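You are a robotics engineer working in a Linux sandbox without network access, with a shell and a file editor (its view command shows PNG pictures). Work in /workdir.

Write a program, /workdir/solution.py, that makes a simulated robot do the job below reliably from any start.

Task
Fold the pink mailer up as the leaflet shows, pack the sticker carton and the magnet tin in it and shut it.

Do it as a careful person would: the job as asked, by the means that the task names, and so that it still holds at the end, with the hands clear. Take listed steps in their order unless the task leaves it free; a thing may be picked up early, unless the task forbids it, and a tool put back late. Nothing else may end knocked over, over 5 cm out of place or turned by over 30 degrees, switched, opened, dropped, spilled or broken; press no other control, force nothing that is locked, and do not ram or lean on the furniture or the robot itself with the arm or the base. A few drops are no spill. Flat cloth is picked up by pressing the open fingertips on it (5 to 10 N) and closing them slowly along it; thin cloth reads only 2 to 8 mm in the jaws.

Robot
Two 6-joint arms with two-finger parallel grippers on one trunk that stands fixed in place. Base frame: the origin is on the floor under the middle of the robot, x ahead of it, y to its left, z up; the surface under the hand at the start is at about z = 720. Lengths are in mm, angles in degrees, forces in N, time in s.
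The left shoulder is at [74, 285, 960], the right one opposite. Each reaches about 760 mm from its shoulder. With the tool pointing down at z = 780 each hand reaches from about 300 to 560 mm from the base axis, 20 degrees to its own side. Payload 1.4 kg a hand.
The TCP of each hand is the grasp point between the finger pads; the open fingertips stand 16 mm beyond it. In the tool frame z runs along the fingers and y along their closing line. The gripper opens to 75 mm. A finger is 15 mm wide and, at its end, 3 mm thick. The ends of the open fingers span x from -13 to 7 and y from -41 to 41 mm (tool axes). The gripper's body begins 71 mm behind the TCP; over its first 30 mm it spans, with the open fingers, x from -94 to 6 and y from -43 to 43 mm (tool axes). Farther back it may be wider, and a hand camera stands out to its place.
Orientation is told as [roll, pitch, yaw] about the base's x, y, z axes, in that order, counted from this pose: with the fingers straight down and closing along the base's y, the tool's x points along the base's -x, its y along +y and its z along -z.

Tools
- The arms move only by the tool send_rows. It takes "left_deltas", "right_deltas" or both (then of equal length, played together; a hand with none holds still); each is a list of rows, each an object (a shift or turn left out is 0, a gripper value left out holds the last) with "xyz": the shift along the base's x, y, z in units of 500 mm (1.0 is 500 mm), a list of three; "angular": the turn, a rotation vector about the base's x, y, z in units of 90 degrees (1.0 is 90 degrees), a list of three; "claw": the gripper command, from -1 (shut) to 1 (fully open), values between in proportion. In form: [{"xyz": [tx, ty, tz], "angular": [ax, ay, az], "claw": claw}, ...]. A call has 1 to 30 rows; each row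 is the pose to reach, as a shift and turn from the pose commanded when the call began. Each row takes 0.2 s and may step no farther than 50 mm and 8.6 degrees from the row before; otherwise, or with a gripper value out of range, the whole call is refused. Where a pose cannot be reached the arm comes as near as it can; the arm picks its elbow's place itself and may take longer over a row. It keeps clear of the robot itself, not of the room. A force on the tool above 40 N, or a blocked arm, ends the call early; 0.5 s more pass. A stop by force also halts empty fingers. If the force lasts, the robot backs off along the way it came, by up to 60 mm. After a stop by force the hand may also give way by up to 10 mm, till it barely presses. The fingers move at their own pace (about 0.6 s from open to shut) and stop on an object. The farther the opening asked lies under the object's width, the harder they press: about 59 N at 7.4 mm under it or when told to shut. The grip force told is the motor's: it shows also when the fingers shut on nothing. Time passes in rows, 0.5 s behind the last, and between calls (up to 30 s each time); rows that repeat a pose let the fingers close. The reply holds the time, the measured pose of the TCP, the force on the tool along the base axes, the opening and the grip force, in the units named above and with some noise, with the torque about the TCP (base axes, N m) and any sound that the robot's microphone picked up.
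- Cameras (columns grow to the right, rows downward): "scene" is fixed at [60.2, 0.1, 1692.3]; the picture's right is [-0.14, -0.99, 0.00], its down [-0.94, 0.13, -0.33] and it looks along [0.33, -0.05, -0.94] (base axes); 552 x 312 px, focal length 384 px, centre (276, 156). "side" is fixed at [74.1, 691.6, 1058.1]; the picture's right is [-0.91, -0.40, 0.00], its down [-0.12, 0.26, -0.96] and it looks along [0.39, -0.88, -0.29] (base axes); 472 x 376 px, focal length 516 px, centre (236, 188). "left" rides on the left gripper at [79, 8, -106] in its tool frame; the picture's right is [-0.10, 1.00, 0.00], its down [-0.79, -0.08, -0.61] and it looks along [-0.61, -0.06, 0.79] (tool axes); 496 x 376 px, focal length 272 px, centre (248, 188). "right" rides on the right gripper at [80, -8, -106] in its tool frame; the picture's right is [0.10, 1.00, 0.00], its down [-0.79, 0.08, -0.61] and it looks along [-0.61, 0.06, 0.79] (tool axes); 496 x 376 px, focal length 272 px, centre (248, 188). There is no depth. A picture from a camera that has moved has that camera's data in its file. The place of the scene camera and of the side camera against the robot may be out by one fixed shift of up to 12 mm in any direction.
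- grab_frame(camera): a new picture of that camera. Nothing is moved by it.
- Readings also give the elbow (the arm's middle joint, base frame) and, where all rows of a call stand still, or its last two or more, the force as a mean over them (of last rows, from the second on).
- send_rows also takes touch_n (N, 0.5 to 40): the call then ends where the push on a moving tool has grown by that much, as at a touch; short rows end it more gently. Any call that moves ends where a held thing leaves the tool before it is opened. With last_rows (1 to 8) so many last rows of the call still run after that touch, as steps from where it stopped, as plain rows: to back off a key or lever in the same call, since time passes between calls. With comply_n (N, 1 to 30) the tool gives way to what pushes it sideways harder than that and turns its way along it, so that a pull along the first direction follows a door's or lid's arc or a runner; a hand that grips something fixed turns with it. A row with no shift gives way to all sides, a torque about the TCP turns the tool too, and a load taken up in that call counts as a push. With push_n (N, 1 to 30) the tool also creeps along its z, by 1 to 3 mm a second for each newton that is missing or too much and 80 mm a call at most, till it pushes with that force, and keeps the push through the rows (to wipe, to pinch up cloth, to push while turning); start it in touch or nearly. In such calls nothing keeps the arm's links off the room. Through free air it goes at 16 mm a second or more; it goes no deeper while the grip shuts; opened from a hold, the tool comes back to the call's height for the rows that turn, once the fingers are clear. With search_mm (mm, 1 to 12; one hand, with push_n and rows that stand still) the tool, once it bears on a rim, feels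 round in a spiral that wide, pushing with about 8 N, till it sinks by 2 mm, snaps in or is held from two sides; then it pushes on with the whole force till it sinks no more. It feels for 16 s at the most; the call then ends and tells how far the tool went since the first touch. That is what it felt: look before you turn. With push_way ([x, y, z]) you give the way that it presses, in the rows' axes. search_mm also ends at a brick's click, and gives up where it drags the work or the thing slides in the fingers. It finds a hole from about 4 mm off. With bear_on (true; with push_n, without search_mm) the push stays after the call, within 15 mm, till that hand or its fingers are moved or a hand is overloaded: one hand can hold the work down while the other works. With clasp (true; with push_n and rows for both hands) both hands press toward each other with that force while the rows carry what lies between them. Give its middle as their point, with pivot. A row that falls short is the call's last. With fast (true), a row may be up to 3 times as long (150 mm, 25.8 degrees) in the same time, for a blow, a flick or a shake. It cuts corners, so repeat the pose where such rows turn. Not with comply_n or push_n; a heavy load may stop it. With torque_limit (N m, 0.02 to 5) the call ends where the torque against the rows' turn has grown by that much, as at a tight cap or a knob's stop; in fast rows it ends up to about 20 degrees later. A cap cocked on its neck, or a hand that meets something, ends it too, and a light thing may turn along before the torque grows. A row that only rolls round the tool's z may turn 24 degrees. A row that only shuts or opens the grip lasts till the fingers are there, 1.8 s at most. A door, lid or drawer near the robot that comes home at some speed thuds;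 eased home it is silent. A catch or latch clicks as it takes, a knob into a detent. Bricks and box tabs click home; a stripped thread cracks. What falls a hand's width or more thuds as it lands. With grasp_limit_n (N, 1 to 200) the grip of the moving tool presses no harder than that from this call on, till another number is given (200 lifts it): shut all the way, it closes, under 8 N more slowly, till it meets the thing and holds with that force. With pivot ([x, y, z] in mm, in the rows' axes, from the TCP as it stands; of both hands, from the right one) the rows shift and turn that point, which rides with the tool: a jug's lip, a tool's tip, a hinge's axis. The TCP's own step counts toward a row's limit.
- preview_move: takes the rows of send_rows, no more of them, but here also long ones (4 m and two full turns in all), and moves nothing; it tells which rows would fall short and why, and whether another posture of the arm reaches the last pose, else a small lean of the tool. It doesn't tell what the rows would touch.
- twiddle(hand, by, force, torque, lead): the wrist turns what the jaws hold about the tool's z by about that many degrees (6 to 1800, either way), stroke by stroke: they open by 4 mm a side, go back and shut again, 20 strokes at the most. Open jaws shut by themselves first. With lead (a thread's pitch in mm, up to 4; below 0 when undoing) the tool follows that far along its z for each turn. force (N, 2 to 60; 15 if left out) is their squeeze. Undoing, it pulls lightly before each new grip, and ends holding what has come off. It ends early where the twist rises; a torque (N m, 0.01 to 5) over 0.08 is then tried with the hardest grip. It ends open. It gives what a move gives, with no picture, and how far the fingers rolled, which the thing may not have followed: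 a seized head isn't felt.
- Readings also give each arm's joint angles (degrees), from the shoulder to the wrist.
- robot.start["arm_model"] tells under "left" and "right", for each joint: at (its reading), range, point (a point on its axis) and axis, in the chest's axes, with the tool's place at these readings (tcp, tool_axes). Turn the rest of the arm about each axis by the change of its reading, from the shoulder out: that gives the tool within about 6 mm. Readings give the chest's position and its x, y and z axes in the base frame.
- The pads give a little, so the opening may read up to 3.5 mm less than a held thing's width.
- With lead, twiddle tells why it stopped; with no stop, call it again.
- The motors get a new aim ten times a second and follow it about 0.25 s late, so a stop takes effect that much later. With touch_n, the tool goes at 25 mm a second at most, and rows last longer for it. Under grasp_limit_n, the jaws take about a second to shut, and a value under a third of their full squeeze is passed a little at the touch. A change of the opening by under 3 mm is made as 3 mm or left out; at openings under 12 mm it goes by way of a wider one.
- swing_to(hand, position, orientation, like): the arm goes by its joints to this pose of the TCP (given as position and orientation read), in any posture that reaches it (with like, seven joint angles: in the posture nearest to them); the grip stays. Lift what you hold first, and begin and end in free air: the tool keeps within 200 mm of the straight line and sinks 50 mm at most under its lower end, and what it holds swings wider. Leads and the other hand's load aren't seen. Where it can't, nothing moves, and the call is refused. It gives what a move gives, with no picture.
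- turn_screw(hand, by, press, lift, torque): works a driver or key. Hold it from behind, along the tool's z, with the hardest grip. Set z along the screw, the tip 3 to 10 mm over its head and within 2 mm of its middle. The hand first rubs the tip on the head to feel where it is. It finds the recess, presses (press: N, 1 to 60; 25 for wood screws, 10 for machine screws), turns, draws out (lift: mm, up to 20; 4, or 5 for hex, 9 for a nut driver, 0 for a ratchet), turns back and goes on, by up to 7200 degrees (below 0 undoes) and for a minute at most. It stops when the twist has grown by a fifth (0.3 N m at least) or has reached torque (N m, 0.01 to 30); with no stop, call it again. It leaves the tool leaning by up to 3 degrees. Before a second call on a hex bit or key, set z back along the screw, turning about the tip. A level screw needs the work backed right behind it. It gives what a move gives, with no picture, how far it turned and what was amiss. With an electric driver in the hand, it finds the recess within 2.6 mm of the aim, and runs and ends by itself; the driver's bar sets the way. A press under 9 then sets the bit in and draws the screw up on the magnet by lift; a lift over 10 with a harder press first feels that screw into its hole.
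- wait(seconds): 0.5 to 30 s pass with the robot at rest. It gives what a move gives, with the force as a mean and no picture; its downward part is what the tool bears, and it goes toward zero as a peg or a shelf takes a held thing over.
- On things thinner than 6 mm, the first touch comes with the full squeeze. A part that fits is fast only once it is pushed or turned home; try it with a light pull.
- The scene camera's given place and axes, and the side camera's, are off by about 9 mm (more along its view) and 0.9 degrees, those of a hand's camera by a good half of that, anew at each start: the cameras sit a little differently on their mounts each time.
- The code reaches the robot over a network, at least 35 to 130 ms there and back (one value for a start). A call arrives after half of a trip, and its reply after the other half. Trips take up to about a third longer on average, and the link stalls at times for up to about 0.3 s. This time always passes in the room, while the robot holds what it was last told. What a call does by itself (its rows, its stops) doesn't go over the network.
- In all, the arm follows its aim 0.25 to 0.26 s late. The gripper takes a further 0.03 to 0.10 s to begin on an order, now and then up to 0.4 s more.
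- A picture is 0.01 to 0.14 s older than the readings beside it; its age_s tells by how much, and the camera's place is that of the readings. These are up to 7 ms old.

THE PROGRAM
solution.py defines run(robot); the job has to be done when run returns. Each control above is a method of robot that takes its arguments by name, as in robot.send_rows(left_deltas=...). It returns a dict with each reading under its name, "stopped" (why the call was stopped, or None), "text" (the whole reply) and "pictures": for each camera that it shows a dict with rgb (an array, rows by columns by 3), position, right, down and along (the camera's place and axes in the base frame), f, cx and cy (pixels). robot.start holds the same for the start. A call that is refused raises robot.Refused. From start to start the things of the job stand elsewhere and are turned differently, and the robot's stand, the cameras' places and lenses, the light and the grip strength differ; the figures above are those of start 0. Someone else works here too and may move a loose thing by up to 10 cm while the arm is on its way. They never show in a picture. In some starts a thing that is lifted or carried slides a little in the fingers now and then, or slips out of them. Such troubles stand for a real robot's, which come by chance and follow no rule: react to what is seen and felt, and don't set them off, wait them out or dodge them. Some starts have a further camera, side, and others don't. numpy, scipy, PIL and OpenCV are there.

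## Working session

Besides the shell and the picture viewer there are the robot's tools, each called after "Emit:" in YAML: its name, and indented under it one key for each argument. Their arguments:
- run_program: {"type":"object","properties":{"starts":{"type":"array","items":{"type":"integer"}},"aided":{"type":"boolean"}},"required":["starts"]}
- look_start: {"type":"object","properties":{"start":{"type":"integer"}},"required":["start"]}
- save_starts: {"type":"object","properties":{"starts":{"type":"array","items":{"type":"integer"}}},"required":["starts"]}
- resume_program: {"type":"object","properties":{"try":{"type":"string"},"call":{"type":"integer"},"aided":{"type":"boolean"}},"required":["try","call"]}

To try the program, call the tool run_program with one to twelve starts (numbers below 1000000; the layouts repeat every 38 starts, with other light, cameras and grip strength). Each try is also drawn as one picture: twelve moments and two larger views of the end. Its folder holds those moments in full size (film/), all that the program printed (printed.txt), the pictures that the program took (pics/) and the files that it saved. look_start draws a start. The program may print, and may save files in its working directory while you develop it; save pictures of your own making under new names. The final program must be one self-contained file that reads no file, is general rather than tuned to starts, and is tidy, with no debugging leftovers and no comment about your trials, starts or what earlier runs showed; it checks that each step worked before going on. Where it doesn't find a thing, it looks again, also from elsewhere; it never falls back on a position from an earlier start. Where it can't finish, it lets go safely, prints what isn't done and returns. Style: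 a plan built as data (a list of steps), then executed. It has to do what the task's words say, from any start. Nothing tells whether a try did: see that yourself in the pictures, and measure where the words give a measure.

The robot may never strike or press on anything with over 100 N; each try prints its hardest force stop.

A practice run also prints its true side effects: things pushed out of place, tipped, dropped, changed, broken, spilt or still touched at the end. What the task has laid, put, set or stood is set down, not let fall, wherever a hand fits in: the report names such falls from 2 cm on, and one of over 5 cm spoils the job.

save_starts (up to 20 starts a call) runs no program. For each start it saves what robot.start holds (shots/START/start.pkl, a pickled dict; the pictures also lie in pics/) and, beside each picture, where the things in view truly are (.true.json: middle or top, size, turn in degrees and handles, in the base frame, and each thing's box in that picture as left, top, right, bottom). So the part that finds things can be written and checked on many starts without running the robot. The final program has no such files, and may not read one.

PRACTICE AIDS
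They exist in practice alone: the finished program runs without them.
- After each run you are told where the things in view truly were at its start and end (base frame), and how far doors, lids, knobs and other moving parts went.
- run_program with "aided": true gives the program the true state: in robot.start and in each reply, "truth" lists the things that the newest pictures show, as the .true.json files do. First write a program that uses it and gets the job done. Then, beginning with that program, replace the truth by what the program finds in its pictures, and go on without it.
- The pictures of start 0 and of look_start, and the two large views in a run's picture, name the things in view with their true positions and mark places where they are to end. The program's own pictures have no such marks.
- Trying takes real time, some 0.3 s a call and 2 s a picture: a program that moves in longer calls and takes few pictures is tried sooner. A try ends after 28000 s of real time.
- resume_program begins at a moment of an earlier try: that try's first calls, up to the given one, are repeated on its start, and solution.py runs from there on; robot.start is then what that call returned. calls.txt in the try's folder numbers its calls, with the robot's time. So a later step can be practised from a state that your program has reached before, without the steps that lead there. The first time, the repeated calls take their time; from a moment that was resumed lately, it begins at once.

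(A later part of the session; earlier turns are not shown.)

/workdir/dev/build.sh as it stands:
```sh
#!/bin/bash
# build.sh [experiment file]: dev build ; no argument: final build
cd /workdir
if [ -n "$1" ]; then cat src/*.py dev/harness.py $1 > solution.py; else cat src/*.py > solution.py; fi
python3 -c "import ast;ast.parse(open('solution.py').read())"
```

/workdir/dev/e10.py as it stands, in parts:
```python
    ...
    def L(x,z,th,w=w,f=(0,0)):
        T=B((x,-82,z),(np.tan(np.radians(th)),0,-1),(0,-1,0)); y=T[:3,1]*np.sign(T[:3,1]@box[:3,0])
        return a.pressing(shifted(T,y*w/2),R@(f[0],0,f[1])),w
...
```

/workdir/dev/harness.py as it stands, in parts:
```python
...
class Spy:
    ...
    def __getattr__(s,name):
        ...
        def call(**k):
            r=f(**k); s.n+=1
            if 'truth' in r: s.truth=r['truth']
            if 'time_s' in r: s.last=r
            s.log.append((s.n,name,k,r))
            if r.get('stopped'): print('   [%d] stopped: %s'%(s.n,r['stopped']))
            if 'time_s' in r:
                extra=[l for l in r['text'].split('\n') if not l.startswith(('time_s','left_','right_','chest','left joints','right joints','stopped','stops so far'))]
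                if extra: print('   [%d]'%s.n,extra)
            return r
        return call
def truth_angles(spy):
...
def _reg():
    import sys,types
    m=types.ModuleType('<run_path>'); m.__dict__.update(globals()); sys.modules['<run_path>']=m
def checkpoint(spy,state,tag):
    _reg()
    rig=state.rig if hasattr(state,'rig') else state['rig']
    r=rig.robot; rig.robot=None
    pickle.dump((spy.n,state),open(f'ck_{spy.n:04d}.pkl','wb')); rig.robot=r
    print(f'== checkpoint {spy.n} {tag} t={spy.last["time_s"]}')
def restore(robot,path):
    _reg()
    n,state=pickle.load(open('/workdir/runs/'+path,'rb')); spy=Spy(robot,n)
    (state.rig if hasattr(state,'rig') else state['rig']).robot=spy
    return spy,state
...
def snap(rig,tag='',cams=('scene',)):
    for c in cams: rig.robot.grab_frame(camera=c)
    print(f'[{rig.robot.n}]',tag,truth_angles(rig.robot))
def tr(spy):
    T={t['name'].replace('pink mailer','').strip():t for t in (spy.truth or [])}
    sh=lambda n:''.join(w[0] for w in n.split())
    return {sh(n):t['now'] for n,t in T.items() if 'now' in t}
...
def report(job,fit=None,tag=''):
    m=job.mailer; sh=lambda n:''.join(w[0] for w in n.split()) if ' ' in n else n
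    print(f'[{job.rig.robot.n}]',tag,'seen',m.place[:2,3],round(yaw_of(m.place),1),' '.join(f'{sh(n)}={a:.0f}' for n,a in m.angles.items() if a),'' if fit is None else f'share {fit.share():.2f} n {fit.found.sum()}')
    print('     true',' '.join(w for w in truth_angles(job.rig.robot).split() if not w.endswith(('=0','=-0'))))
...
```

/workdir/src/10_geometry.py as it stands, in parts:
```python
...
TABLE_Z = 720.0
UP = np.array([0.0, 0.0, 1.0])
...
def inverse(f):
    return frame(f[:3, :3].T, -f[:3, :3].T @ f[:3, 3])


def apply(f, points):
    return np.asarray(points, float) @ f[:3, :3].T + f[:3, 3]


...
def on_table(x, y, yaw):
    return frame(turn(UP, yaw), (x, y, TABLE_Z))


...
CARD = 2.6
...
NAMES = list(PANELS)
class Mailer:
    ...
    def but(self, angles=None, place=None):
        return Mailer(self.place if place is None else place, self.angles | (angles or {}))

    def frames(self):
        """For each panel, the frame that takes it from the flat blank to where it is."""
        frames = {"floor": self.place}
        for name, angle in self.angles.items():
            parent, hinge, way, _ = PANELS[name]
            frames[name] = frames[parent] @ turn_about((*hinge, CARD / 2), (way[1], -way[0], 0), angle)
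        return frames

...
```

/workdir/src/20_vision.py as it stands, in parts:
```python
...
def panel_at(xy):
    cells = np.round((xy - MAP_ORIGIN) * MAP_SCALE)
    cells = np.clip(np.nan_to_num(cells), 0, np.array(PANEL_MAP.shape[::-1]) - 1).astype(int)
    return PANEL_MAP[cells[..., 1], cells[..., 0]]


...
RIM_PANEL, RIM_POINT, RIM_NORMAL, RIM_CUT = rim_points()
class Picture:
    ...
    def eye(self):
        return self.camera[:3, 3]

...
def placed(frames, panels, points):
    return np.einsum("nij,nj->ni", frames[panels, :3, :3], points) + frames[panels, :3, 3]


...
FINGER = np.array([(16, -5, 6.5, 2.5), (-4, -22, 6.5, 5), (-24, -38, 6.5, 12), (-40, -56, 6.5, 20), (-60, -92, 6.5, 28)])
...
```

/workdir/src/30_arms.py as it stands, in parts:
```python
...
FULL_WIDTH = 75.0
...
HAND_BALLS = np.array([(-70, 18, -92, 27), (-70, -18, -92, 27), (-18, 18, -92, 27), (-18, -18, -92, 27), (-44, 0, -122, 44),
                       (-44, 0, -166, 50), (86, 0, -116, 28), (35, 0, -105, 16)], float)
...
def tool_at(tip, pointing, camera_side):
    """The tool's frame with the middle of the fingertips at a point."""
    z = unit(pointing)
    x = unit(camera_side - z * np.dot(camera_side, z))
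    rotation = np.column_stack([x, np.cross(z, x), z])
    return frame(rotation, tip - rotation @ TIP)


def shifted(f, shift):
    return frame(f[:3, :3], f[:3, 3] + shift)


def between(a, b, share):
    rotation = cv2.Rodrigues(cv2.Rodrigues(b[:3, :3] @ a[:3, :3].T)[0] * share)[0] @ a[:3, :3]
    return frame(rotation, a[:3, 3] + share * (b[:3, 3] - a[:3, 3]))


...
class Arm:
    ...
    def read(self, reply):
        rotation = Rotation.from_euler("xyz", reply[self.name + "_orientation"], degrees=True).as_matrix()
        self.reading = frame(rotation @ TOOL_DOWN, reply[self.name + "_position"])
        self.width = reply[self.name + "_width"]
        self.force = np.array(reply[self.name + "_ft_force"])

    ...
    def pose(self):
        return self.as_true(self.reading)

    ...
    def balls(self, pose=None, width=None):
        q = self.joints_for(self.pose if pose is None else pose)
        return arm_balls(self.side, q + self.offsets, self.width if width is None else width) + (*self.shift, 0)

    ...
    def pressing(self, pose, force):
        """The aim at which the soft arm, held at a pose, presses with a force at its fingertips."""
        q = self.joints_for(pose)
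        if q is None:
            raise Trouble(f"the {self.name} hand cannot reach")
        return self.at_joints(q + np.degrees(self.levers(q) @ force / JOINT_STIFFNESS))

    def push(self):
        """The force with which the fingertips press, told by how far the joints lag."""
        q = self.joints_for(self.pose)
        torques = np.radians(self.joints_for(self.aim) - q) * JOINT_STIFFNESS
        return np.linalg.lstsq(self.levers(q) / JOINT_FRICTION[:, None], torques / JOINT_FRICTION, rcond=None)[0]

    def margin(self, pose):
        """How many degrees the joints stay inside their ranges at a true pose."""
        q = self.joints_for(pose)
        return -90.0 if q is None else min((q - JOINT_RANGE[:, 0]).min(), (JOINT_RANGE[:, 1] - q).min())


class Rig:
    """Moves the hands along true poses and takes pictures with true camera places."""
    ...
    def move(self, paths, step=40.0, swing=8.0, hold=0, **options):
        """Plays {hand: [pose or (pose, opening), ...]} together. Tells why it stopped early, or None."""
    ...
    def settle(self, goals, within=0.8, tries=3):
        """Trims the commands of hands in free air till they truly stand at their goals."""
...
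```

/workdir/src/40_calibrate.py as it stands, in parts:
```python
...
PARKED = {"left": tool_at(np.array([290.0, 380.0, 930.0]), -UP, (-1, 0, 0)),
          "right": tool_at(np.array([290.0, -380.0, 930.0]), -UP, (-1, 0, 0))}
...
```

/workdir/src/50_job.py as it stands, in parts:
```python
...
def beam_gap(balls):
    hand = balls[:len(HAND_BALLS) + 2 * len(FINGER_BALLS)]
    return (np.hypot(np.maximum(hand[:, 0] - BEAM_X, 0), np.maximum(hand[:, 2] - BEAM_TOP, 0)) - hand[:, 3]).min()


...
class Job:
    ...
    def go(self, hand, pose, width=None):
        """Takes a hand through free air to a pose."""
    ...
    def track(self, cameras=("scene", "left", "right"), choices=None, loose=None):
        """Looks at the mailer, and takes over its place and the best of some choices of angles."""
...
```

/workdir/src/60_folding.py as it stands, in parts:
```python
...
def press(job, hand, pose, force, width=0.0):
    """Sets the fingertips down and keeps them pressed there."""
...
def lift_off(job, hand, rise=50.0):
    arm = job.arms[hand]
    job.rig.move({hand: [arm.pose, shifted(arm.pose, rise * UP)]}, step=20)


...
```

View /workdir/runs/028_start19/film.png

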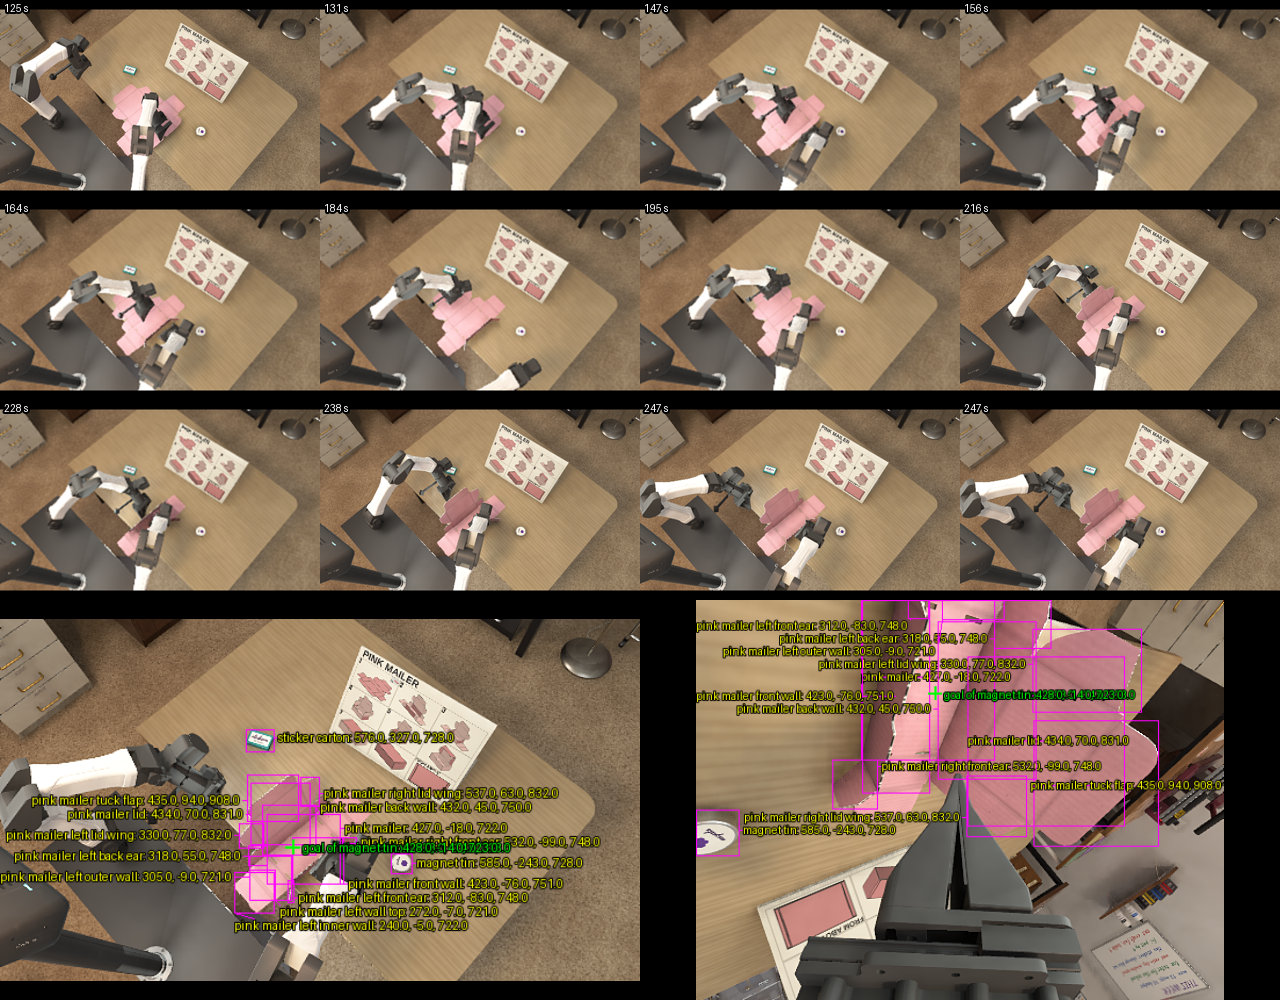

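```bash
cd /workdir
python3 - <<'E'
import re
p='/workdir/dev/harness.py'; s=open(p).read()
s=s.replace("""    return r
Rig.send=_send2""","""    job=getattr(self.robot,'__dict__',{}).get('trace')
    if job:
        I=inverse(job.mailer.place); f=lambda v:'('+','.join('%.0f'%x for x in v)+')'
        print('  %d'%self.robot.n,*['%s%s w%.0f F%s'%(h[0],f(apply(I,self.arms[h].tip)),self.arms[h].width,f(I[:3,:3]@self.arms[h].push())) for h in rows],'|',changes(self.robot))
    return r
_SEEN={}
def changes(spy):
    T={t['name']:t for t in (spy.truth or [])}; now=dict(tr(spy)); out=[]
    m=T.get('pink mailer')
    if m: now.update(x=m['centre'][0],y=m['centre'][1],yaw=m['yaw'],tilt=m['tilt'])
    for k,v in now.items():
        if abs(v-_SEEN.get(k,0))>=1.5: out.append('%s=%.0f'%(k,v)); _SEEN[k]=v
    return ' '.join(out)
Rig.send=_send2""")
open(p,'w').write(s)
p='/workdir/src/60_folding.py'; s=open(p).read()
s='\n'.join(l for l in s.split('\n') if "print('   " not in l)
open(p,'w').write(s)
E
cat > dev/off.py <<'E'
import glob,sys,types,pickle
src=''.join(open(f).read() for f in sorted(glob.glob('/workdir/src/*.py')))
m=types.ModuleType('<run_path>'); exec(src,m.__dict__); sys.modules['<run_path>']=m; globals().update({k:v for k,v in m.__dict__.items() if not k.startswith('__')})
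np.set_printoptions(suppress=True,linewidth=200,precision=1)
def load(p): return pickle.load(open('/workdir/runs/'+p,'rb'))[1]
def hand_pts(w,start=20):
    P=[]
    for z in np.arange(16-start,-61,-6.):
        x0,x1,t=[np.interp(-z,-FINGER[:,0],FINGER[:,k]) for k in (1,2,3)]
        for x in np.linspace(x0,x1,max(2,int((x1-x0)/10))):
            for s in (-1,1): P+=[(x,s*(w/2+t),z,0),(x,s*w/2,z,0)]
    for z in (-62,-71):
        for x in np.linspace(-94,6,9): P+=[(x,s*y,z,0) for s in(-1,1) for y in (0,20,43)]
    return np.vstack([P,HAND_BALLS])
def fine_card(mailer,skip=()):
    g=np.array([(x,y,CARD/2) for x in np.arange(-216,217,5.) for y in np.arange(-114,280,5.)]); p=panel_at(g[:,:2]).astype(int)-1
    g=np.vstack([g,RIM_POINT+CARD/2*UP]); p=np.concatenate([p,RIM_PANEL]); k=(p>=0)&~np.isin(p,[NAMES.index(n) for n in skip])
    return placed(np.array(list(mailer.frames().values())),p[k],g[k]),p[k]
from scipy.spatial import cKDTree
class Card:
    def __init__(s,mailer,skip=()): pts,s.p=fine_card(mailer,skip); s.t=cKDTree(pts)
    def gap(s,pose,w,start=20):
        h=hand_pts(w,start); P=apply(pose,h[:,:3]); d,i=s.t.query(P); d=d-h[:,3]-1.3; k=d.argmin(); tb=(P[:,2]-h[:,3]).min()-TABLE_Z
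        return (d[k],NAMES[s.p[i[k]]]) if d[k]<tb else (tb,'table')
def box_tool(place,s,tip,lean,pitch,roll=0):
    t=np.tan(np.radians([lean,pitch])); r=np.radians(roll)
    return place@tool_at(np.array(tip)*(s,1,1),(-s*t[0],t[1],-1),np.array([s*np.sin(r),-np.cos(r),0]))
E
cat > v/t3.py <<'E'
exec(open('/workdir/dev/off.py').read())
job=load('028_start19/ck_0170.pkl'); arm=job.arms['right']
m=job.mailer.but(place=on_table(410,0,-90)); print({k:round(v) for k,v in m.angles.items() if v})
for ear,sg in(('right front ear',-1),('right back ear',1)):
  mm=m.but({'right front ear':80}) if sg>0 else m
  C=Card(mm,[ear]); wall=m.angles['back' if sg>0 else 'front']
  for th in (-55 if sg<0 else -30,0,45,90,125,160):
    z=36; tip=(89.9+34*np.cos(np.radians(th)),sg*(56.5+z/np.tan(np.radians(wall))-34*np.sin(np.radians(th))),z)
    res=[]
    for lean in (0,15,30,45,55):
      for pitch in (0,15,30,45):
        for roll in (-30,0,30,60,90):
            T=box_tool(m.place,1,tip,lean,pitch,roll); g,n=C.gap(T,0); mg=arm.margin(T); bg=beam_gap(arm.balls(T,0)) if mg>-90 else -99
            res.append((round(min(g,mg,bg,25)),lean,pitch,roll,n[-9:],round(mg)))
    res.sort(reverse=True); print(ear,th,np.round(tip),res[:4])
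    for o in ((45,0,0),(30,15,30),(30,30,30),(15,30,60)): print('      ',[r for r in res if r[1:4]==o],end='')
    print()
E
python3 v/t3.py
```

```text
{'front': 85, 'back': 75, 'lid': -4, 'tuck': 4, 'left front ear': -38, 'left back ear': -4, 'right front ear': -36, 'right back ear': -5}
right front ear -55 [109. -87.  36.] [(25, 55, 15, 30, 'front', 34), (25, 55, 15, 0, 'front', 35), (25, 55, 15, -30, 'ght inner', 35), (25, 55, 0, 60, 'front', 37)]
       [(25, 45, 0, 0, 'front', 46)]       [(22, 30, 15, 30, 'front', 36)]       [(11, 30, 30, 30, 'front', 24)]       [(25, 15, 30, 60, 'front', 31)]
right front ear 0 [124. -60.  36.] [(25, 55, 30, 30, 'table', 30), (25, 55, 30, 0, 'ght outer', 31), (25, 55, 30, -30, 'table', 31), (25, 55, 15, 30, 'ght outer', 38)]
       [(25, 45, 0, 0, 'front', 46)]       [(25, 30, 15, 30, 'front', 42)]       [(25, 30, 30, 30, 'front', 28)]       [(16, 15, 30, 60, 'front', 33)]
right front ear 45 [114. -36.  36.] [(25, 55, 45, 0, 'front', 26), (25, 55, 45, -30, 'front', 27), (25, 55, 30, 30, 'front', 36), (25, 55, 30, 0, 'front', 37)]
       [(25, 45, 0, 0, 'ight wing', 46)]       [(25, 30, 15, 30, 'front', 49)]       [(25, 30, 30, 30, 'front', 35)]       [(16, 15, 30, 60, 'front', 39)]
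right front ear 90 [ 90. -26.  36.] [(25, 55, 30, -30, 'front', 40), (25, 55, 15, 30, 'front', 41), (25, 55, 15, 0, 'front', 40), (25, 55, 15, -30, 'ght inner', 39)]
       [(16, 45, 0, 0, 'ight wing', 47)]       [(21, 30, 15, 30, 'front', 53)]       [(13, 30, 30, 30, 'front', 39)]       [(10, 15, 30, 60, 'front', 45)]
right front ear 125 [ 70. -32.  36.] [(22, 0, 0, 0, 'front', 40), (21, 15, 0, 0, 'ight wing', 54), (21, 0, 0, 90, 'front', 42), (20, 15, 0, 90, 'front', 56)]
       [(18, 45, 0, 0, 'ight wing', 47)]       [(12, 30, 15, 30, 'front', 54)]       [(4, 30, 30, 30, 'front', 40)]       [(1, 15, 30, 60, 'front', 47)]
right front ear 160 [ 58. -48.  36.] [(6, 45, 0, 0, 'front', 48), (6, 30, 0, 0, 'front', 63), (6, 15, 0, 0, 'front', 56), (6, 0, 0, 0, 'front', 41)]
       [(6, 45, 0, 0, 'front', 48)]       [(0, 30, 15, 30, 'front', 51)]       [(0, 30, 30, 30, 'front', 38)]       [(0, 15, 30, 60, 'front', 47)]
right back ear -30 [119.  83.  36.] [(25, 55, 45, 0, 'ight wing', 49), (25, 55, 45, -30, 'ight wing', 48), (25, 55, 30, 0, 'ight wing', 41), (25, 55, 30, -30, 'ight wing', 41)]
       [(11, 45, 0, 0, 'ight wing', 45)]       [(-3, 30, 15, 30, 'ight wing', 66)]       [(0, 30, 30, 30, 'ight wing', 64)]       [(0, 15, 30, 60, 'ight wing', 65)]
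right back ear 0 [124.  66.  36.] [(25, 55, 45, 90, 'table', 37), (25, 55, 45, 0, 'ght inner', 49), (25, 55, 45, -30, 'ght inner', 48), (25, 55, 30, 0, 'ight wing', 41)]
       [(16, 45, 0, 0, 'ight wing', 45)]       [(-3, 30, 15, 30, 'ight wing', 66)]       [(2, 30, 30, 30, 'ight wing', 59)]       [(8, 15, 30, 60, 'ight wing', 60)]
right back ear 45 [114.  42.  36.] [(25, 55, 45, 0, 'ght inner', 45), (25, 55, 45, -30, 'ght inner', 43), (25, 55, 30, 0, 'ight wing', 42), (25, 55, 30, -30, 'table', 42)]
       [(8, 45, 0, 0, 'ight wing', 46)]       [(1, 30, 15, 30, 'ight wing', 66)]       [(15, 30, 30, 30, 'ight wing', 53)]       [(25, 15, 30, 60, 'ight wing', 56)]
right back ear 90 [90. 32. 36.] [(25, 55, 30, -30, 'front ear', 44), (25, 45, 15, 90, 'ight wing', 52), (25, 30, 15, 90, 'front ear', 56), (25, 15, 15, 90, 'front ear', 60)]
       [(-5, 45, 0, 0, 'ight wing', 46)]       [(-3, 30, 15, 30, 'ight wing', 68)]       [(10, 30, 30, 30, 'ight wing', 53)]       [(18, 15, 30, 60, 'front ear', 57)]
right back ear 125 [70. 38. 36.] [(25, 15, 45, 30, 'front', 51), (25, 15, 30, 60, 'front ear', 62), (25, 15, 15, 90, 'ight wing', 62), (25, 0, 30, 90, 'front ear', 66)]
       [(-14, 45, 0, 0, 'ight wing', 47)]       [(-10, 30, 15, 30, 'ight wing', 69)]       [(4, 30, 30, 30, 'ight wing', 57)]       [(25, 15, 30, 60, 'front ear', 62)]
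right back ear 160 [58. 54. 36.] [(23, 15, 45, 60, 'back', 56), (20, 0, 45, 60, 'back', 56), (20, 0, 30, 90, 'back', 66), (19, 30, 45, 60, 'front ear', 49)]
       [(-21, 45, 0, 0, 'ight wing', 47)]       [(-25, 30, 15, 30, 'ight wing', 69)]       [(1, 30, 30, 30, 'lid', 62)]       [(15, 15, 30, 60, 'lid', 68)]
```

```bash
cd /workdir && cat > v/t3.py <<'E'
exec(open('/workdir/dev/off.py').read())
job=load('028_start19/ck_0170.pkl'); arm=job.arms['right']; L=job.arms['left']
m=job.mailer.but(place=on_table(410,0,-90))
for H in [((45,-10,0),0,20,0),((45,-15,0),0,15,0),((45,0,0),0,30,0),((45,0,0),25,0,90)]:
    TH=box_tool(m.place,-1,*H); print(H,Card(m,['floor']).gap(TH,30),Card(m.but({'left outer':90,'left top':90,'left inner':90,'left front ear':90,'left back ear':90}),['floor']).gap(TH,30),L.margin(TH))
TH=box_tool(m.place,-1,(45,-15,0),0,18,0); HB=L.balls(TH,30)
for ear,sg in(('right front ear',-1),('right back ear',1)):
  mm=m.but({'right front ear':80}) if sg>0 else m
  C=Card(mm,[ear]); wall=m.angles['back' if sg>0 else 'front']
  for th in (90,125,160):
    z=36; tip=(89.9+34*np.cos(np.radians(th)),sg*(56.5+z/np.tan(np.radians(wall))-34*np.sin(np.radians(th))),z)
    res=[]
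    for lean in (15,25,35,45,55):
      for pitch in (0,15,25,35,45):
        for roll in (0,20,40,60,90):
            T=box_tool(m.place,1,tip,lean,pitch,roll); g,n=C.gap(T,0); mg=arm.margin(T); bg=gap(arm.balls(T,0),HB) if mg>-90 else -99
            res.append((round(min(g,mg,bg,25)),lean,pitch,roll,n[-9:],round(bg)))
    res.sort(reverse=True); print(ear,th,np.round(tip),res[:6])
E
python3 v/t3.py
```

```text
((45, -10, 0), 0, 20, 0) (np.float64(16.74173155576409), 'table') (np.float64(1.1846524862715897), 'left top') 70.0937186678023
((45, -15, 0), 0, 15, 0) (np.float64(17.7656022551663), 'table') (np.float64(2.7042290935519597), 'left top') 63.47785070364577
((45, 0, 0), 0, 30, 0) (np.float64(14.32050807568885), 'table') (np.float64(0.7351896462461986), 'left top') 64.12318263258105
((45, 0, 0), 25, 0, 90) (np.float64(15.590446170288828), 'table') (np.float64(4.846739842420672), 'left top') 61.38914343824715
right front ear 90 [ 90. -26.  36.] [(25, 55, 25, 40, 'front', 91), (25, 55, 25, 20, 'front', 91), (25, 55, 25, 0, 'front', 91), (25, 55, 15, 40, 'front', 91), (25, 55, 15, 20, 'front', 91), (25, 55, 15, 0, 'front', 91)]
right front ear 125 [ 70. -32.  36.] [(21, 55, 0, 20, ' back ear', 72), (21, 15, 0, 0, 'ight wing', 55), (20, 35, 0, 0, 'ight wing', 68), (20, 25, 0, 0, 'ight wing', 64), (19, 55, 0, 0, ' back ear', 72), (19, 45, 0, 90, 'front', 56)]
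right front ear 160 [ 58. -48.  36.] [(6, 45, 0, 0, 'front', 61), (6, 25, 0, 0, 'front', 51), (6, 15, 0, 0, 'front', 43), (5, 55, 0, 20, 'front', 63), (5, 55, 0, 0, 'front', 63), (5, 45, 0, 20, 'front', 59)]
right back ear 90 [90. 32. 36.] [(25, 45, 15, 90, 'ight wing', 74), (25, 35, 15, 90, 'ight wing', 56), (25, 25, 15, 90, 'front ear', 38), (24, 45, 25, 90, 'front ear', 71), (23, 35, 25, 90, 'front ear', 53), (23, 25, 25, 90, 'front ear', 36)]
right back ear 125 [70. 38. 36.] [(25, 25, 35, 40, 'ight wing', 33), (25, 15, 35, 0, 'ight wing', 53), (23, 45, 25, 90, 'front ear', 52), (22, 35, 25, 90, 'front ear', 34), (22, 35, 25, 60, 'lid', 40), (22, 25, 45, 20, 'front ear', 51)]
right back ear 160 [58. 54. 36.] [(18, 35, 35, 60, 'lid', 21), (17, 45, 35, 60, 'lid', 41), (17, 35, 45, 40, 'lid', 32), (15, 35, 25, 90, 'back', 21), (14, 45, 45, 40, 'right top', 55), (14, 35, 45, 60, 'front ear', 14)]
```

```bash
cd /workdir && cat > dev/x.py <<'E'
def box_tool(place,s,tip,lean,pitch,roll=0):
    t=np.tan(np.radians([lean,pitch])); r=np.radians(roll)
    return place@tool_at(np.array(tip)*(s,1,1),(-s*t[0],t[1],-1),np.array([s*np.sin(r),-np.cos(r),0]))
SIDE={'left':-1,'right':1}
def hold_floor(job,hand,force=25):
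    press(job,hand,box_tool(job.mailer.place,SIDE[hand],(42,-12,0),0,18),force,30)
def keys(job,hand,ks,step=10,swing=8,**o):
    arm=job.arms[hand]; P=job.mailer.place; s=SIDE[hand]
    return job.rig.move({hand:[(arm.pressing(box_tool(P,s,k[0],*k[1]),P[:3,:3]@(np.array(k[3] if len(k)>3 else (0,0,0))*(s,1,1))),k[2]) for k in ks]},step=step,swing=swing,**o)
def ear(job,hand,which):
    m=job.mailer; sg=1 if which=='back' else -1; z=36
    y0=56.5+z/np.tan(np.radians(m.angles[which])); a0=m.angles[f'{hand} {which} ear']
    def K(th,r=34,f=0):
        ori=(35,0,0) if sg<0 else [np.interp(th,(45,90,125),v) for v in ((50,42,42),(30,28,33),(0,50,60))]
        c,s=np.cos(np.radians(th)),np.sin(np.radians(th))
        return ((89.9+r*c,sg*(y0-r*s),z),ori,0,(-f*s,-sg*f*c,0))
    k=K(a0-50,40); T=box_tool(m.place,SIDE[hand],k[0],*k[1])
    job.go(hand,shifted(T,-50*T[:3,2]),0); keys(job,hand,[k],15)
    for ths in ((a0-25,a0,20,45),(60,75,90),(105,120,135),(150,),(160,),(170,)):
        keys(job,hand,[K(t,f=np.clip(.5+t/90,.3,3)) for t in ths if t>=a0-25])
    job.rig.robot.grab_frame(camera='side')
    keys(job,hand,[K(t) for t in (150,125,100,75,50)]+[K(40,80)],15)
def spin_to(job,hand,goal,grip,N=12):
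    arm=job.arms[hand]; a=job.mailer.place@grip; b=goal@grip
    press(job,hand,a,N,FULL_WIDTH); lead=np.zeros(3)
    for ss in ((.25,.5),(.75,1),(1,),(1,)):
        job.rig.move({hand:[arm.pressing(shifted(between(a,b,s),lead),-N*UP) for s in ss]},step=12)
        lead+=(between(a,b,ss[-1])[:3,3]-arm.pose[:3,3])*(1,1,0); print('lead',lead)
    lift_off(job,hand,70); job.mailer=job.mailer.but(place=goal)
E
cat > dev/e15.py <<'E'
def run(robot):
    spy,job=restore(robot,'028_start19/ck_0170.pkl'); rig=job.rig; spy.trace=job
    job.go('left',PARKED['left']); snap(rig)
    spin_to(job,'right',on_table(410,0,-90),box_tool(np.eye(4),1,(0,-18,0),0,15))
    spy.trace=None
    fit=job.track(); report(job,fit); checkpoint(spy,job,'turned'); spy.trace=job
    hold_floor(job,'left')
    ear(job,'right','front'); ear(job,'right','back')
    lift_off(job,'left',70); spy.trace=None; snap(rig); checkpoint(spy,job,'ears')
E
sed -i 's#cat src/\*.py dev/harness.py \$1#cat src/*.py dev/harness.py dev/x.py $1#' dev/build.sh; dev/build.sh dev/e15.py
```

```text
(no output)
```

Emit:
resume_program:
  try: "028_start19"
  call: 170
  aided: true

```text
start 19: the program crashed; ended at 282 s after 22 calls; force stops 0; side effects: order box is still touched; picture: runs/029_start19/film.png
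truly, at the start (base frame, mm): pink mailer middle [436.0, -38.0, 721.0], turned -84.0 degrees; sticker carton middle [576.0, 327.0, 728.0], turned -65.0 degrees; pink mailer inside top [440.0, -37.0, 723.0], turned -84.0 degrees; magnet tin middle [585.0, -243.0, 728.0], turned -157.0 degrees; pink mailer left front ear middle [339.0, 67.0, 721.0], turned to -0.0 degrees (shut 90.0, open 0.0); pink mailer left inner wall middle [415.0, 149.0, 721.0], turned to 0.0 degrees (shut 90.0, open 0.0); pink mailer left wall top middle [418.0, 117.0, 721.0], turned to 0.0 degrees (shut 90.0, open 0.0); pink mailer left outer wall middle [422.0, 85.0, 721.0], turned to -0.0 degrees (shut 90.0, open 0.0); pink mailer front wall middle [351.0, -47.0, 721.0], turned to -0.0 degrees (shut 90.0, open 0.0); pink mailer left back ear middle [507.0, 86.0, 721.0], turned to 0.0 degrees (shut 90.0, open 0.0); pink mailer back wall middle [521.0, -28.0, 721.0], turned to -0.0 degrees (shut 90.0, open 0.0); pink mailer left lid wing middle [594.0, 85.0, 721.0], turned to 0.0 degrees (shut 90.0, open 0.0); pink mailer right front ear middle [365.0, -161.0, 721.0], turned to 0.0 degrees (shut 90.0, open 0.0); pink mailer right outer wall middle [450.0, -160.0, 721.0], turned to -0.0 degrees (shut 90.0, open 0.0); pink mailer right inner wall middle [457.0, -225.0, 721.0], turned to 0.0 degrees (shut 90.0, open 0.0); pink mailer lid middle [605.0, -19.0, 721.0], turned to 0.0 degrees (shut 90.0, open 0.0)
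truly, at the end (base frame, mm): pink mailer middle [414.0, 5.0, 721.0], turned -40.0 degrees; sticker carton middle [576.0, 327.0, 728.0], turned -65.0 degrees; pink mailer inside top [416.0, 8.0, 723.0], turned -40.0 degrees; magnet tin middle [585.0, -243.0, 728.0], turned -157.0 degrees; pink mailer front wall middle [373.0, -44.0, 750.0], turned to 76.3 degrees (shut 90.0, open 0.0); pink mailer left outer wall middle [319.0, 83.0, 722.0], turned to 0.4 degrees (shut 90.0, open 0.0); pink mailer back wall middle [456.0, 55.0, 750.0], turned to 72.2 degrees (shut 90.0, open 0.0); pink mailer left front ear middle [280.0, 15.0, 745.0], turned to -36.2 degrees (shut 90.0, open 0.0); pink mailer left back ear middle [369.0, 130.0, 748.0], turned to -5.4 degrees (shut 90.0, open 0.0); pink mailer left wall top middle [294.0, 104.0, 722.0], turned to 0.1 degrees (shut 90.0, open 0.0); pink mailer lid middle [475.0, 78.0, 829.0], turned to -4.4 degrees (shut 90.0, open 0.0); pink mailer left inner wall middle [269.0, 125.0, 722.0], turned to -0.0 degrees (shut 90.0, open 0.0); pink mailer left lid wing middle [395.0, 144.0, 829.0], turned to 0.1 degrees (shut 90.0, open 0.0); pink mailer right front ear middle [454.0, -123.0, 746.0], turned to -23.7 degrees (shut 90.0, open 0.0); pink mailer right outer wall middle [508.0, -74.0, 722.0], turned to 0.0 degrees (shut 90.0, open 0.0); pink mailer right back ear middle [545.0, -17.0, 748.0], turned to -5.4 degrees (shut 90.0, open 0.0)
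truly, parts that move: pink mailer left front ear turns from 90 (shut) to 0 (open) degrees: -0 at the start, -36.3 to -0 on the way, -36.2 at the end; pink mailer left inner wall turns from 90 (shut) to 0 (open) degrees: 0 at the start, 0 to 0 on the way, -0 at the end; pink mailer left wall top turns from 90 (shut) to 0 (open) degrees: 0 at the start, 0 to 0.1 on the way, 0.1 at the end; pink mailer left outer wall turns from 90 (shut) to 0 (open) degrees: -0 at the start, -0 to 0.4 on the way, 0.4 at the end; pink mailer front wall turns from 90 (shut) to 0 (open) degrees: -0 at the start, -0 to 86.3 on the way, 76.3 at the end; pink mailer left back ear turns from 90 (shut) to 0 (open) degrees: 0 at the start, -18.5 to 0.1 on the way, -5.4 at the end; pink mailer back wall turns from 90 (shut) to 0 (open) degrees: -0 at the start, -0 to 143.3 on the way, 72.2 at the end; pink mailer left lid wing turns from 90 (shut) to 0 (open) degrees: 0 at the start, 0 to 0.1 on the way, 0.1 at the end
  171 l(-159,386,210) w0 F(-0,1,-0) | fw=85 lfe=-36 l=-6 tf=4 rfe=-36 bw=77 lbe=-6 x=427 y=-18 yaw=-4
[172]  box [427.0, -18.0, 722.0] yaw -4.0 tilt 0 bw=77 fw=85 lbe=-6 lfe=-36 liw=-0 llw=0 low=-0 lwt=0 l=-6 rfe=-36 rlw=0 tf=4
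  173 r(0,-17,48) w75 F(0,-0,-1) | rbe=-6
  174 r(-1,-18,11) w75 F(0,-0,-0) | 
  175 r(0,-19,11) w75 F(0,0,-1) | 
  176 r(-0,-18,10) w75 F(0,0,-1) | 
  177 r(-0,-18,1) w75 F(0,0,-12) | 
  178 r(-18,-22,3) w75 F(-0,3,-15) | fw=74 bw=75 rfe=-20 x=423 y=-13 yaw=-16
lead [ 1.4 20.7  0. ]
  179 r(-41,15,3) w74 F(1,3,-16) | fw=70 bw=72 rfe=-15 x=415 y=7 yaw=-40
lead [ 6.1 20.1  0. ]
  180 r(-41,15,3) w74 F(1,3,-16) | 
lead [10.4 19.4  0. ]
  181 r(-40,15,3) w74 F(1,2,-16) | 
lead [14.1 19.2  0. ]
  182 r(-41,10,69) w75 F(-0,0,2) | rfe=-24 y=5
[187]  seen [414.2   6.3] -39.0 front=71 back=73 lid=-5 tuck=4 lfe=-38 lbe=-5 rfe=-24 rbe=-4 share 0.85 n 796
     true box [414.0, 5.0, 722.0] yaw -40.0 tilt 1 bw=72 fw=71 lbe=-5 lfe=-36 l=-4 rfe=-24 tf=4
== checkpoint 187 turned t=269.3
  188 l(-43,-13,46) w30 F(0,0,-0) | 
  189 l(-42,-13,13) w30 F(0,0,-1) | 
  190 l(-43,-13,10) w30 F(0,0,-1) | 
  191 l(-42,-12,9) w30 F(0,0,-1) | 
  192 l(-44,-14,-2) w30 F(-0,0,-25) | fw=76
Traceback (most recent call last):
  File "solution.py", line 1085, in run
    ear(job,'right','front'); ear(job,'right','back')
    ~~~^^^^^^^^^^^^^^^^^^^^^
  File "solution.py", line 1066, in ear
    job.go(hand,shifted(T,-50*T[:3,2]),0); keys(job,hand,[k],15)
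    ~~~~~~^^^^^^^^^^^^^^^^^^^^^^^^^^^^^^^
  File "solution.py", line 858, in go
    raise Trouble(f"the {hand} hand cannot reach")
<run_path>.Trouble: the right hand cannot reach
```

```bash
cd /workdir && cat >> dev/x.py <<'E'
def pinch_turn(job,hand,goal):
    m=job.mailer; arm=job.arms[hand]; fw=m.angles['front']
    grip=box_tool(np.eye(4),SIDE[hand],(45,-56.5-38/np.tan(np.radians(fw)),38),12,90-fw,90)
    a=m.place@grip; b=goal@grip
    job.go(hand,shifted(a,-50*a[:3,2]),40); job.rig.move({hand:[a]},step=15); job.rig.settle({hand:a},1.5)
    job.rig.move({hand:[(arm.aim,0.5)]},hold=3)
    job.rig.move({hand:[shifted(between(m.place,goal,s)@grip,2*UP) for s in np.linspace(0,1,9)[1:]]},step=15,swing=6)
    job.rig.settle({hand:shifted(b,2*UP)},3)
    job.rig.move({hand:[(arm.aim,40)]},hold=2); job.rig.move({hand:[shifted(b,-60*b[:3,2])]},step=20)
    job.mailer=m.but(place=goal)
def ear(job,hand,which,tops=(165,)):
    m=job.mailer; sg=1 if which=='back' else -1; z=36
    y0=56.5+z/np.tan(np.radians(m.angles[which])); a0=m.angles[f'{hand} {which} ear']
    def K(th,r=34,f=0):
        ori=(35,0,0) if sg<0 else [np.interp(th,(45,90,125),v) for v in ((50,42,42),(30,28,33),(0,50,60))]
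        c,s=np.cos(np.radians(th)),np.sin(np.radians(th))
        return ((89.9+r*c,sg*(y0-r*s),z),ori,0,(-f*s,-sg*f*c,0))
    k=K(a0-50,40); T=box_tool(m.place,SIDE[hand],k[0],*k[1])
    job.go(hand,shifted(T,-50*T[:3,2]),0); keys(job,hand,[k],15)
    now=a0-50
    for top in tops:
        keys(job,hand,[K(t,f=np.clip(.5+t/90,.3,3)) for t in np.linspace(now,top,int((top-now)/20)+2)[1:]])
        now=0.5*top-45
        keys(job,hand,[K(t) for t in np.linspace(top,now,6)[1:]],15)
    keys(job,hand,[K(now,80)],15)
E
cat > dev/e15.py <<'E'
def run(robot):
    spy,job=restore(robot,'028_start19/ck_0170.pkl'); rig=job.rig
    job.go('right',PARKED['right']); snap(rig); spy.trace=job
    pinch_turn(job,'left',on_table(410,0,-90))
    spy.trace=None
    fit=job.track(); report(job,fit); checkpoint(spy,job,'turned'); spy.trace=job
    hold_floor(job,'left')
    ear(job,'right','front',(100,100,100,100,130,130,160)); ear(job,'right','back',(160,160))
    lift_off(job,'left',70); spy.trace=None; snap(rig); checkpoint(spy,job,'ears')
E
dev/build.sh dev/e15.py
```

```text
(no output)
```

Emit:
resume_program:
  try: "028_start19"
  call: 170
  aided: true

```text
start 19: the program ran to its end; ended at 346 s after 48 calls; force stops 0; side effects: none; picture: runs/030_start19/film.png
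truly, at the start (base frame, mm): pink mailer middle [436.0, -38.0, 721.0], turned -84.0 degrees; sticker carton middle [576.0, 327.0, 728.0], turned -65.0 degrees; pink mailer inside top [440.0, -37.0, 723.0], turned -84.0 degrees; magnet tin middle [585.0, -243.0, 728.0], turned -157.0 degrees; pink mailer left front ear middle [339.0, 67.0, 721.0], turned to -0.0 degrees (shut 90.0, open 0.0); pink mailer left inner wall middle [415.0, 149.0, 721.0], turned to 0.0 degrees (shut 90.0, open 0.0); pink mailer left wall top middle [418.0, 117.0, 721.0], turned to 0.0 degrees (shut 90.0, open 0.0); pink mailer left outer wall middle [422.0, 85.0, 721.0], turned to -0.0 degrees (shut 90.0, open 0.0); pink mailer front wall middle [351.0, -47.0, 721.0], turned to -0.0 degrees (shut 90.0, open 0.0); pink mailer left back ear middle [507.0, 86.0, 721.0], turned to 0.0 degrees (shut 90.0, open 0.0); pink mailer back wall middle [521.0, -28.0, 721.0], turned to -0.0 degrees (shut 90.0, open 0.0); pink mailer left lid wing middle [594.0, 85.0, 721.0], turned to 0.0 degrees (shut 90.0, open 0.0); pink mailer right front ear middle [365.0, -161.0, 721.0], turned to 0.0 degrees (shut 90.0, open 0.0); pink mailer right outer wall middle [450.0, -160.0, 721.0], turned to -0.0 degrees (shut 90.0, open 0.0); pink mailer right inner wall middle [457.0, -225.0, 721.0], turned to 0.0 degrees (shut 90.0, open 0.0); pink mailer lid middle [605.0, -19.0, 721.0], turned to 0.0 degrees (shut 90.0, open 0.0)
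truly, at the end (base frame, mm): pink mailer middle [414.0, 7.0, 721.0], turned -88.0 degrees; sticker carton middle [576.0, 327.0, 728.0], turned -65.0 degrees; pink mailer inside top [418.0, 7.0, 723.0], turned -88.0 degrees; magnet tin middle [585.0, -243.0, 728.0], turned -157.0 degrees; pink mailer right inner wall middle [419.0, -181.0, 722.0], turned to -0.0 degrees (shut 90.0, open 0.0); pink mailer right wall top middle [418.0, -149.0, 722.0], turned to 1.2 degrees (shut 90.0, open 0.0); pink mailer right outer wall middle [417.0, -116.0, 722.0], turned to 0.0 degrees (shut 90.0, open 0.0); pink mailer front wall middle [352.0, 5.0, 750.0], turned to 78.6 degrees (shut 90.0, open 0.0); pink mailer right back ear middle [468.0, -89.0, 758.0], turned to 73.8 degrees (shut 90.0, open 0.0); pink mailer right front ear middle [379.0, -84.0, 754.0], turned to 89.4 degrees (shut 90.0, open 0.0); pink mailer left front ear middle [334.0, 115.0, 746.0], turned to -36.2 degrees (shut 90.0, open 0.0); pink mailer left outer wall middle [411.0, 130.0, 722.0], turned to 0.5 degrees (shut 90.0, open 0.0); pink mailer back wall middle [486.0, 9.0, 747.0], turned to 57.5 degrees (shut 90.0, open 0.0); pink mailer left back ear middle [484.0, 124.0, 744.0], turned to -5.4 degrees (shut 90.0, open 0.0); pink mailer left wall top middle [410.0, 163.0, 722.0], turned to 0.1 degrees (shut 90.0, open 0.0); pink mailer right lid wing middle [516.0, -85.0, 829.0], turned to 54.9 degrees (shut 90.0, open 0.0)
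truly, parts that move: pink mailer left front ear turns from 90 (shut) to 0 (open) degrees: -0 at the start, -36.3 to -0 on the way, -36.2 at the end; pink mailer left inner wall turns from 90 (shut) to 0 (open) degrees: 0 at the start, 0 to 0 on the way, -0 at the end; pink mailer left wall top turns from 90 (shut) to 0 (open) degrees: 0 at the start, 0 to 0.1 on the way, 0.1 at the end; pink mailer left outer wall turns from 90 (shut) to 0 (open) degrees: -0 at the start, -0 to 0.7 on the way, 0.5 at the end; pink mailer front wall turns from 90 (shut) to 0 (open) degrees: -0 at the start, -0 to 106.7 on the way, 78.6 at the end; pink mailer left back ear turns from 90 (shut) to 0 (open) degrees: 0 at the start, -5.5 to 0 on the way, -5.4 at the end; pink mailer back wall turns from 90 (shut) to 0 (open) degrees: -0 at the start, -0 to 76.6 on the way, 57.5 at the end; pink mailer left lid wing turns from 90 (shut) to 0 (open) degrees: 0 at the start, 0 to 0.1 on the way, 0.1 at the end
[172]  box [427.0, -18.0, 722.0] yaw -4.0 tilt 0 bw=77 fw=85 lbe=-6 lfe=-36 liw=-0 llw=0 low=-0 lwt=0 l=-6 rbe=-6 rlw=0 tf=4
  173 l(-57,-65,89) w40 F(0,0,0) | lfe=-36 fw=85 lbe=-6 bw=77 l=-6 rfe=-36 tf=4 x=427 y=-18 yaw=-4
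  174 l(-47,-64,43) w40 F(0,0,-2) | rbe=-6
  175 l(-44,-58,37) w40 F(0,0,-2) | 
  176 l(-45,-59,37) w40 F(0,0,-1) | 
  177 l(-45,-59,37) w40 F(0,0,-0) | 
  178 l(-46,-58,35) w3 F(0,0,0) | y=-15
  179 l(-80,58,39) w3 F(-0,0,1) | fw=83 x=410 y=1 yaw=-90 tilt=2
  180 l(-81,59,38) w40 F(-0,-0,1) | bw=74 tilt=0
  181 l(-87,69,92) w40 F(-0,-0,2) | 
[186]  seen [409.3   1. ] -89.7 front=83 back=75 lid=-5 tuck=3 lfe=-37 lbe=-6 rfe=-38 rbe=-6 share 0.87 n 927
     true box [410.0, 1.0, 721.0] yaw -91.0 tilt 0 lbe=-6 lfe=-36 l=-5 rbe=-6 rfe=-36 row=1 tf=4
== checkpoint 186 turned t=270.8
  187 l(-43,-14,48) w30 F(0,0,-1) | 
  188 l(-42,-12,12) w30 F(0,0,-1) | 
  189 l(-40,-11,12) w30 F(0,1,-2) | 
  190 l(-42,-13,9) w30 F(0,1,-2) | 
  191 l(-42,-13,9) w30 F(0,0,-1) | 
  192 l(-44,-17,-3) w30 F(-0,0,-25) | 
  193 r(121,-100,77) w0 F(-0,-0,-0) | 
  194 r(93,-103,38) w0 F(-2,0,-2) | 
  195 r(113,-48,42) w0 F(-14,2,-12) | rfe=16 fw=107 row=-3 rwt=3
  196 r(121,-61,37) w0 F(1,0,-1) | rfe=10 fw=96 row=-0
  197 r(116,-51,40) w0 F(-14,3,-12) | rfe=23
  198 r(124,-61,36) w0 F(-0,0,-1) | rfe=11 fw=94
  199 r(115,-47,40) w0 F(-14,2,-11) | rfe=29 y=3
  200 r(125,-60,34) w0 F(-0,0,0) | rfe=12
  201 r(116,-45,38) w0 F(-14,2,-11) | rfe=32
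  202 r(125,-60,35) w0 F(-0,0,0) | rfe=11
  203 r(72,-40,36) w0 F(-3,-1,-1) | rfe=134 fw=79 y=5
  204 r(122,-52,33) w0 F(1,0,2) | rfe=67
  205 r(67,-37,37) w0 F(-2,-1,-1) | rfe=138
  206 r(124,-51,33) w0 F(-0,0,0) | rfe=71
  207 r(56,-51,36) w0 F(0,-2,0) | rfe=172
  208 r(118,-40,33) w0 F(0,-0,1) | rfe=90
  209 r(157,-15,37) w0 F(-0,-0,-0) | 
  210 r(149,84,71) w0 F(-1,0,-1) | 
  211 r(114,98,39) w0 F(-1,1,-1) | 
  212 r(60,70,48) w0 F(-2,2,-2) | rbe=136 rlw=55 bw=54 l=4 x=414 y=7 yaw=-88
  213 r(118,47,36) w0 F(-0,-0,0) | rbe=70 bw=58
  214 r(56,68,48) w0 F(-1,2,-2) | rbe=139 bw=55
  215 r(119,47,37) w0 F(-1,-0,-0) | rbe=74 bw=58
  216 r(156,21,34) w0 F(1,-0,1) | 
  217 l(-50,-16,62) w30 F(-0,-1,2) | 
[218]  box [414.0, 7.0, 721.0] yaw -88.0 tilt 0 bw=58 fw=79 lbe=-5 lfe=-36 low=0 lwt=0 rbe=74 rfe=89 riw=-0 rlw=55 row=0 rwt=1
== checkpoint 218 ears t=346.2
```

```bash
cd /workdir
cat > v/t3.py <<'E'
exec(open('/workdir/dev/off.py').read())
import itertools
job=load('030_start19/ck_0186.pkl'); arm=job.arms['right']; L=job.arms['left']
m=job.mailer.but({'right front ear':0},place=on_table(410,0,-90))
TH=box_tool(m.place,-1,(42,-12,0),0,18,0); HB=L.balls(TH,30)
O=list(itertools.product((10,20,30,40,50,60,70),(-20,-10,0,10,20,30,40,50),(-30,0,30,60,90))); OA=np.array(O)
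for ear,sg,wn in(('right front ear',-1,'front'),('right back ear',1,'back')):
  mm=m.but({'right front ear':85}) if sg>0 else m; wall=m.angles[wn]; ths=(-36 if sg<0 else -6,10,45,90,125,158); S=[];N=[]
  for th in ths:
    z=14; c,s=np.cos(np.radians(th)),np.sin(np.radians(th))
    tip=(89.9+38*c+7*s,sg*(56.5+z/np.tan(np.radians(wall))-38*s+7*c),z)
    Cs=[Card(mm.but({wn:wall+d}),[ear,wn,'floor','right outer','right top','right inner']) for d in ((0,12) if th<=90 else (0,-8))]
    E=Card(mm.but({ear:th}),[n for n in NAMES if n not in(ear,wn)]); sc=[];nm=[]
    for o in O:
        T=box_tool(m.place,1,tip,*o); mg=arm.margin(T)
        if mg<5: sc.append(-99); nm.append(''); continue
        B=arm.balls(T,0); h=hand_pts(0,40); P=apply(T,h[:,:3]); d=E.t.query(P)[0]-h[:,3]
        e=(d.min()-2)*3
        gs=[C.gap(T,0) for C in Cs]+[(e,'ear'),(mg,'joint'),(gap(B,HB),'holder'),(beam_gap(B),'beam')]
        g=min(gs); sc.append(min(g[0],22)); nm.append(g[1])
    S.append(np.array(sc)); N.append(nm)
  D=np.abs(OA[:,None]-OA[None]).sum(2)*.06; cost=np.maximum(22-S[0],0)**1.5; back=[]
  for s in S[1:]:
    t=cost[:,None]+D**1.5; back.append(t.argmin(0)); cost=t.min(0)+np.maximum(22-s,0)**1.5
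  i=[cost.argmin()]
  for b in back[::-1]: i.append(b[i[-1]])
  for k,(th,j) in enumerate(zip(ths,i[::-1])): print(ear,th,O[j],round(S[k][j]),N[k][j])
E
python3 v/t3.py
```

```text
right front ear -36 (40, -20, 90) 22 table
right front ear 10 (40, -20, 90) 22 table
right front ear 45 (40, -20, 90) 22 table
right front ear 90 (40, -20, 90) 22 table
right front ear 125 (40, -20, 90) 22 table
right front ear 158 (40, -20, 90) 22 table
right back ear -6 (40, 40, -30) 22 table
right back ear 10 (40, 30, -30) 22 table
right back ear 45 (40, 30, -30) 22 table
right back ear 90 (50, 30, -30) 21 right front ear
right back ear 125 (50, 30, -30) 13 right front ear
right back ear 158 (30, 40, 30) 12 right front ear
```

```bash
cd /workdir && python3 - <<'E'
p='/workdir/v/t3.py'; s=open(p).read()
s=s.replace("""h=hand_pts(0,40); P=apply(T,h[:,:3]); d=E.t.query(P)[0]-h[:,3]
        e=(d.min()-2)*3""","""h=hand_pts(0,0); P=apply(T,h[:,:3]); Q=apply(inverse(mm.but({ear:th}).frames()[ear]),P)
        ins=(panel_at(Q[:,:2])==NAMES.index(ear)+1)&(Q[:,2]<25); hi=ins&(np.abs(Q[:,1])>56.5+z+16); lo=ins&~hi
        e=min(22, 10+4*((Q[lo,2].max() if lo.any() else 0)-Q[hi,2].max())) if hi.any() else 22
        e=min(e,10+3*(W.t.query(P)[0]-h[:,3]-2).min())""").replace("E=Card(mm.but({ear:th}),[n for n in NAMES if n not in(ear,wn)])","W=Card(mm,[n for n in NAMES if n!=wn])")
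open(p,'w').write(s)
E
python3 v/t3.py
```

```text
right front ear -36 (40, 10, -30) 22 ear
right front ear 10 (40, 10, -30) 22 ear
right front ear 45 (40, 10, -30) 22 ear
right front ear 90 (40, 10, -30) 22 ear
right front ear 125 (40, 20, -30) 22 ear
right front ear 158 (40, 10, -30) 22 ear
right back ear -6 (50, -10, 30) 20 right wing
right back ear 10 (50, 0, 0) 22 ear
right back ear 45 (50, 20, 0) 22 table
right back ear 90 (50, 30, -30) 21 right front ear
right back ear 125 (50, 30, -30) 13 right front ear
right back ear 158 (30, 40, 30) 12 right front ear
```

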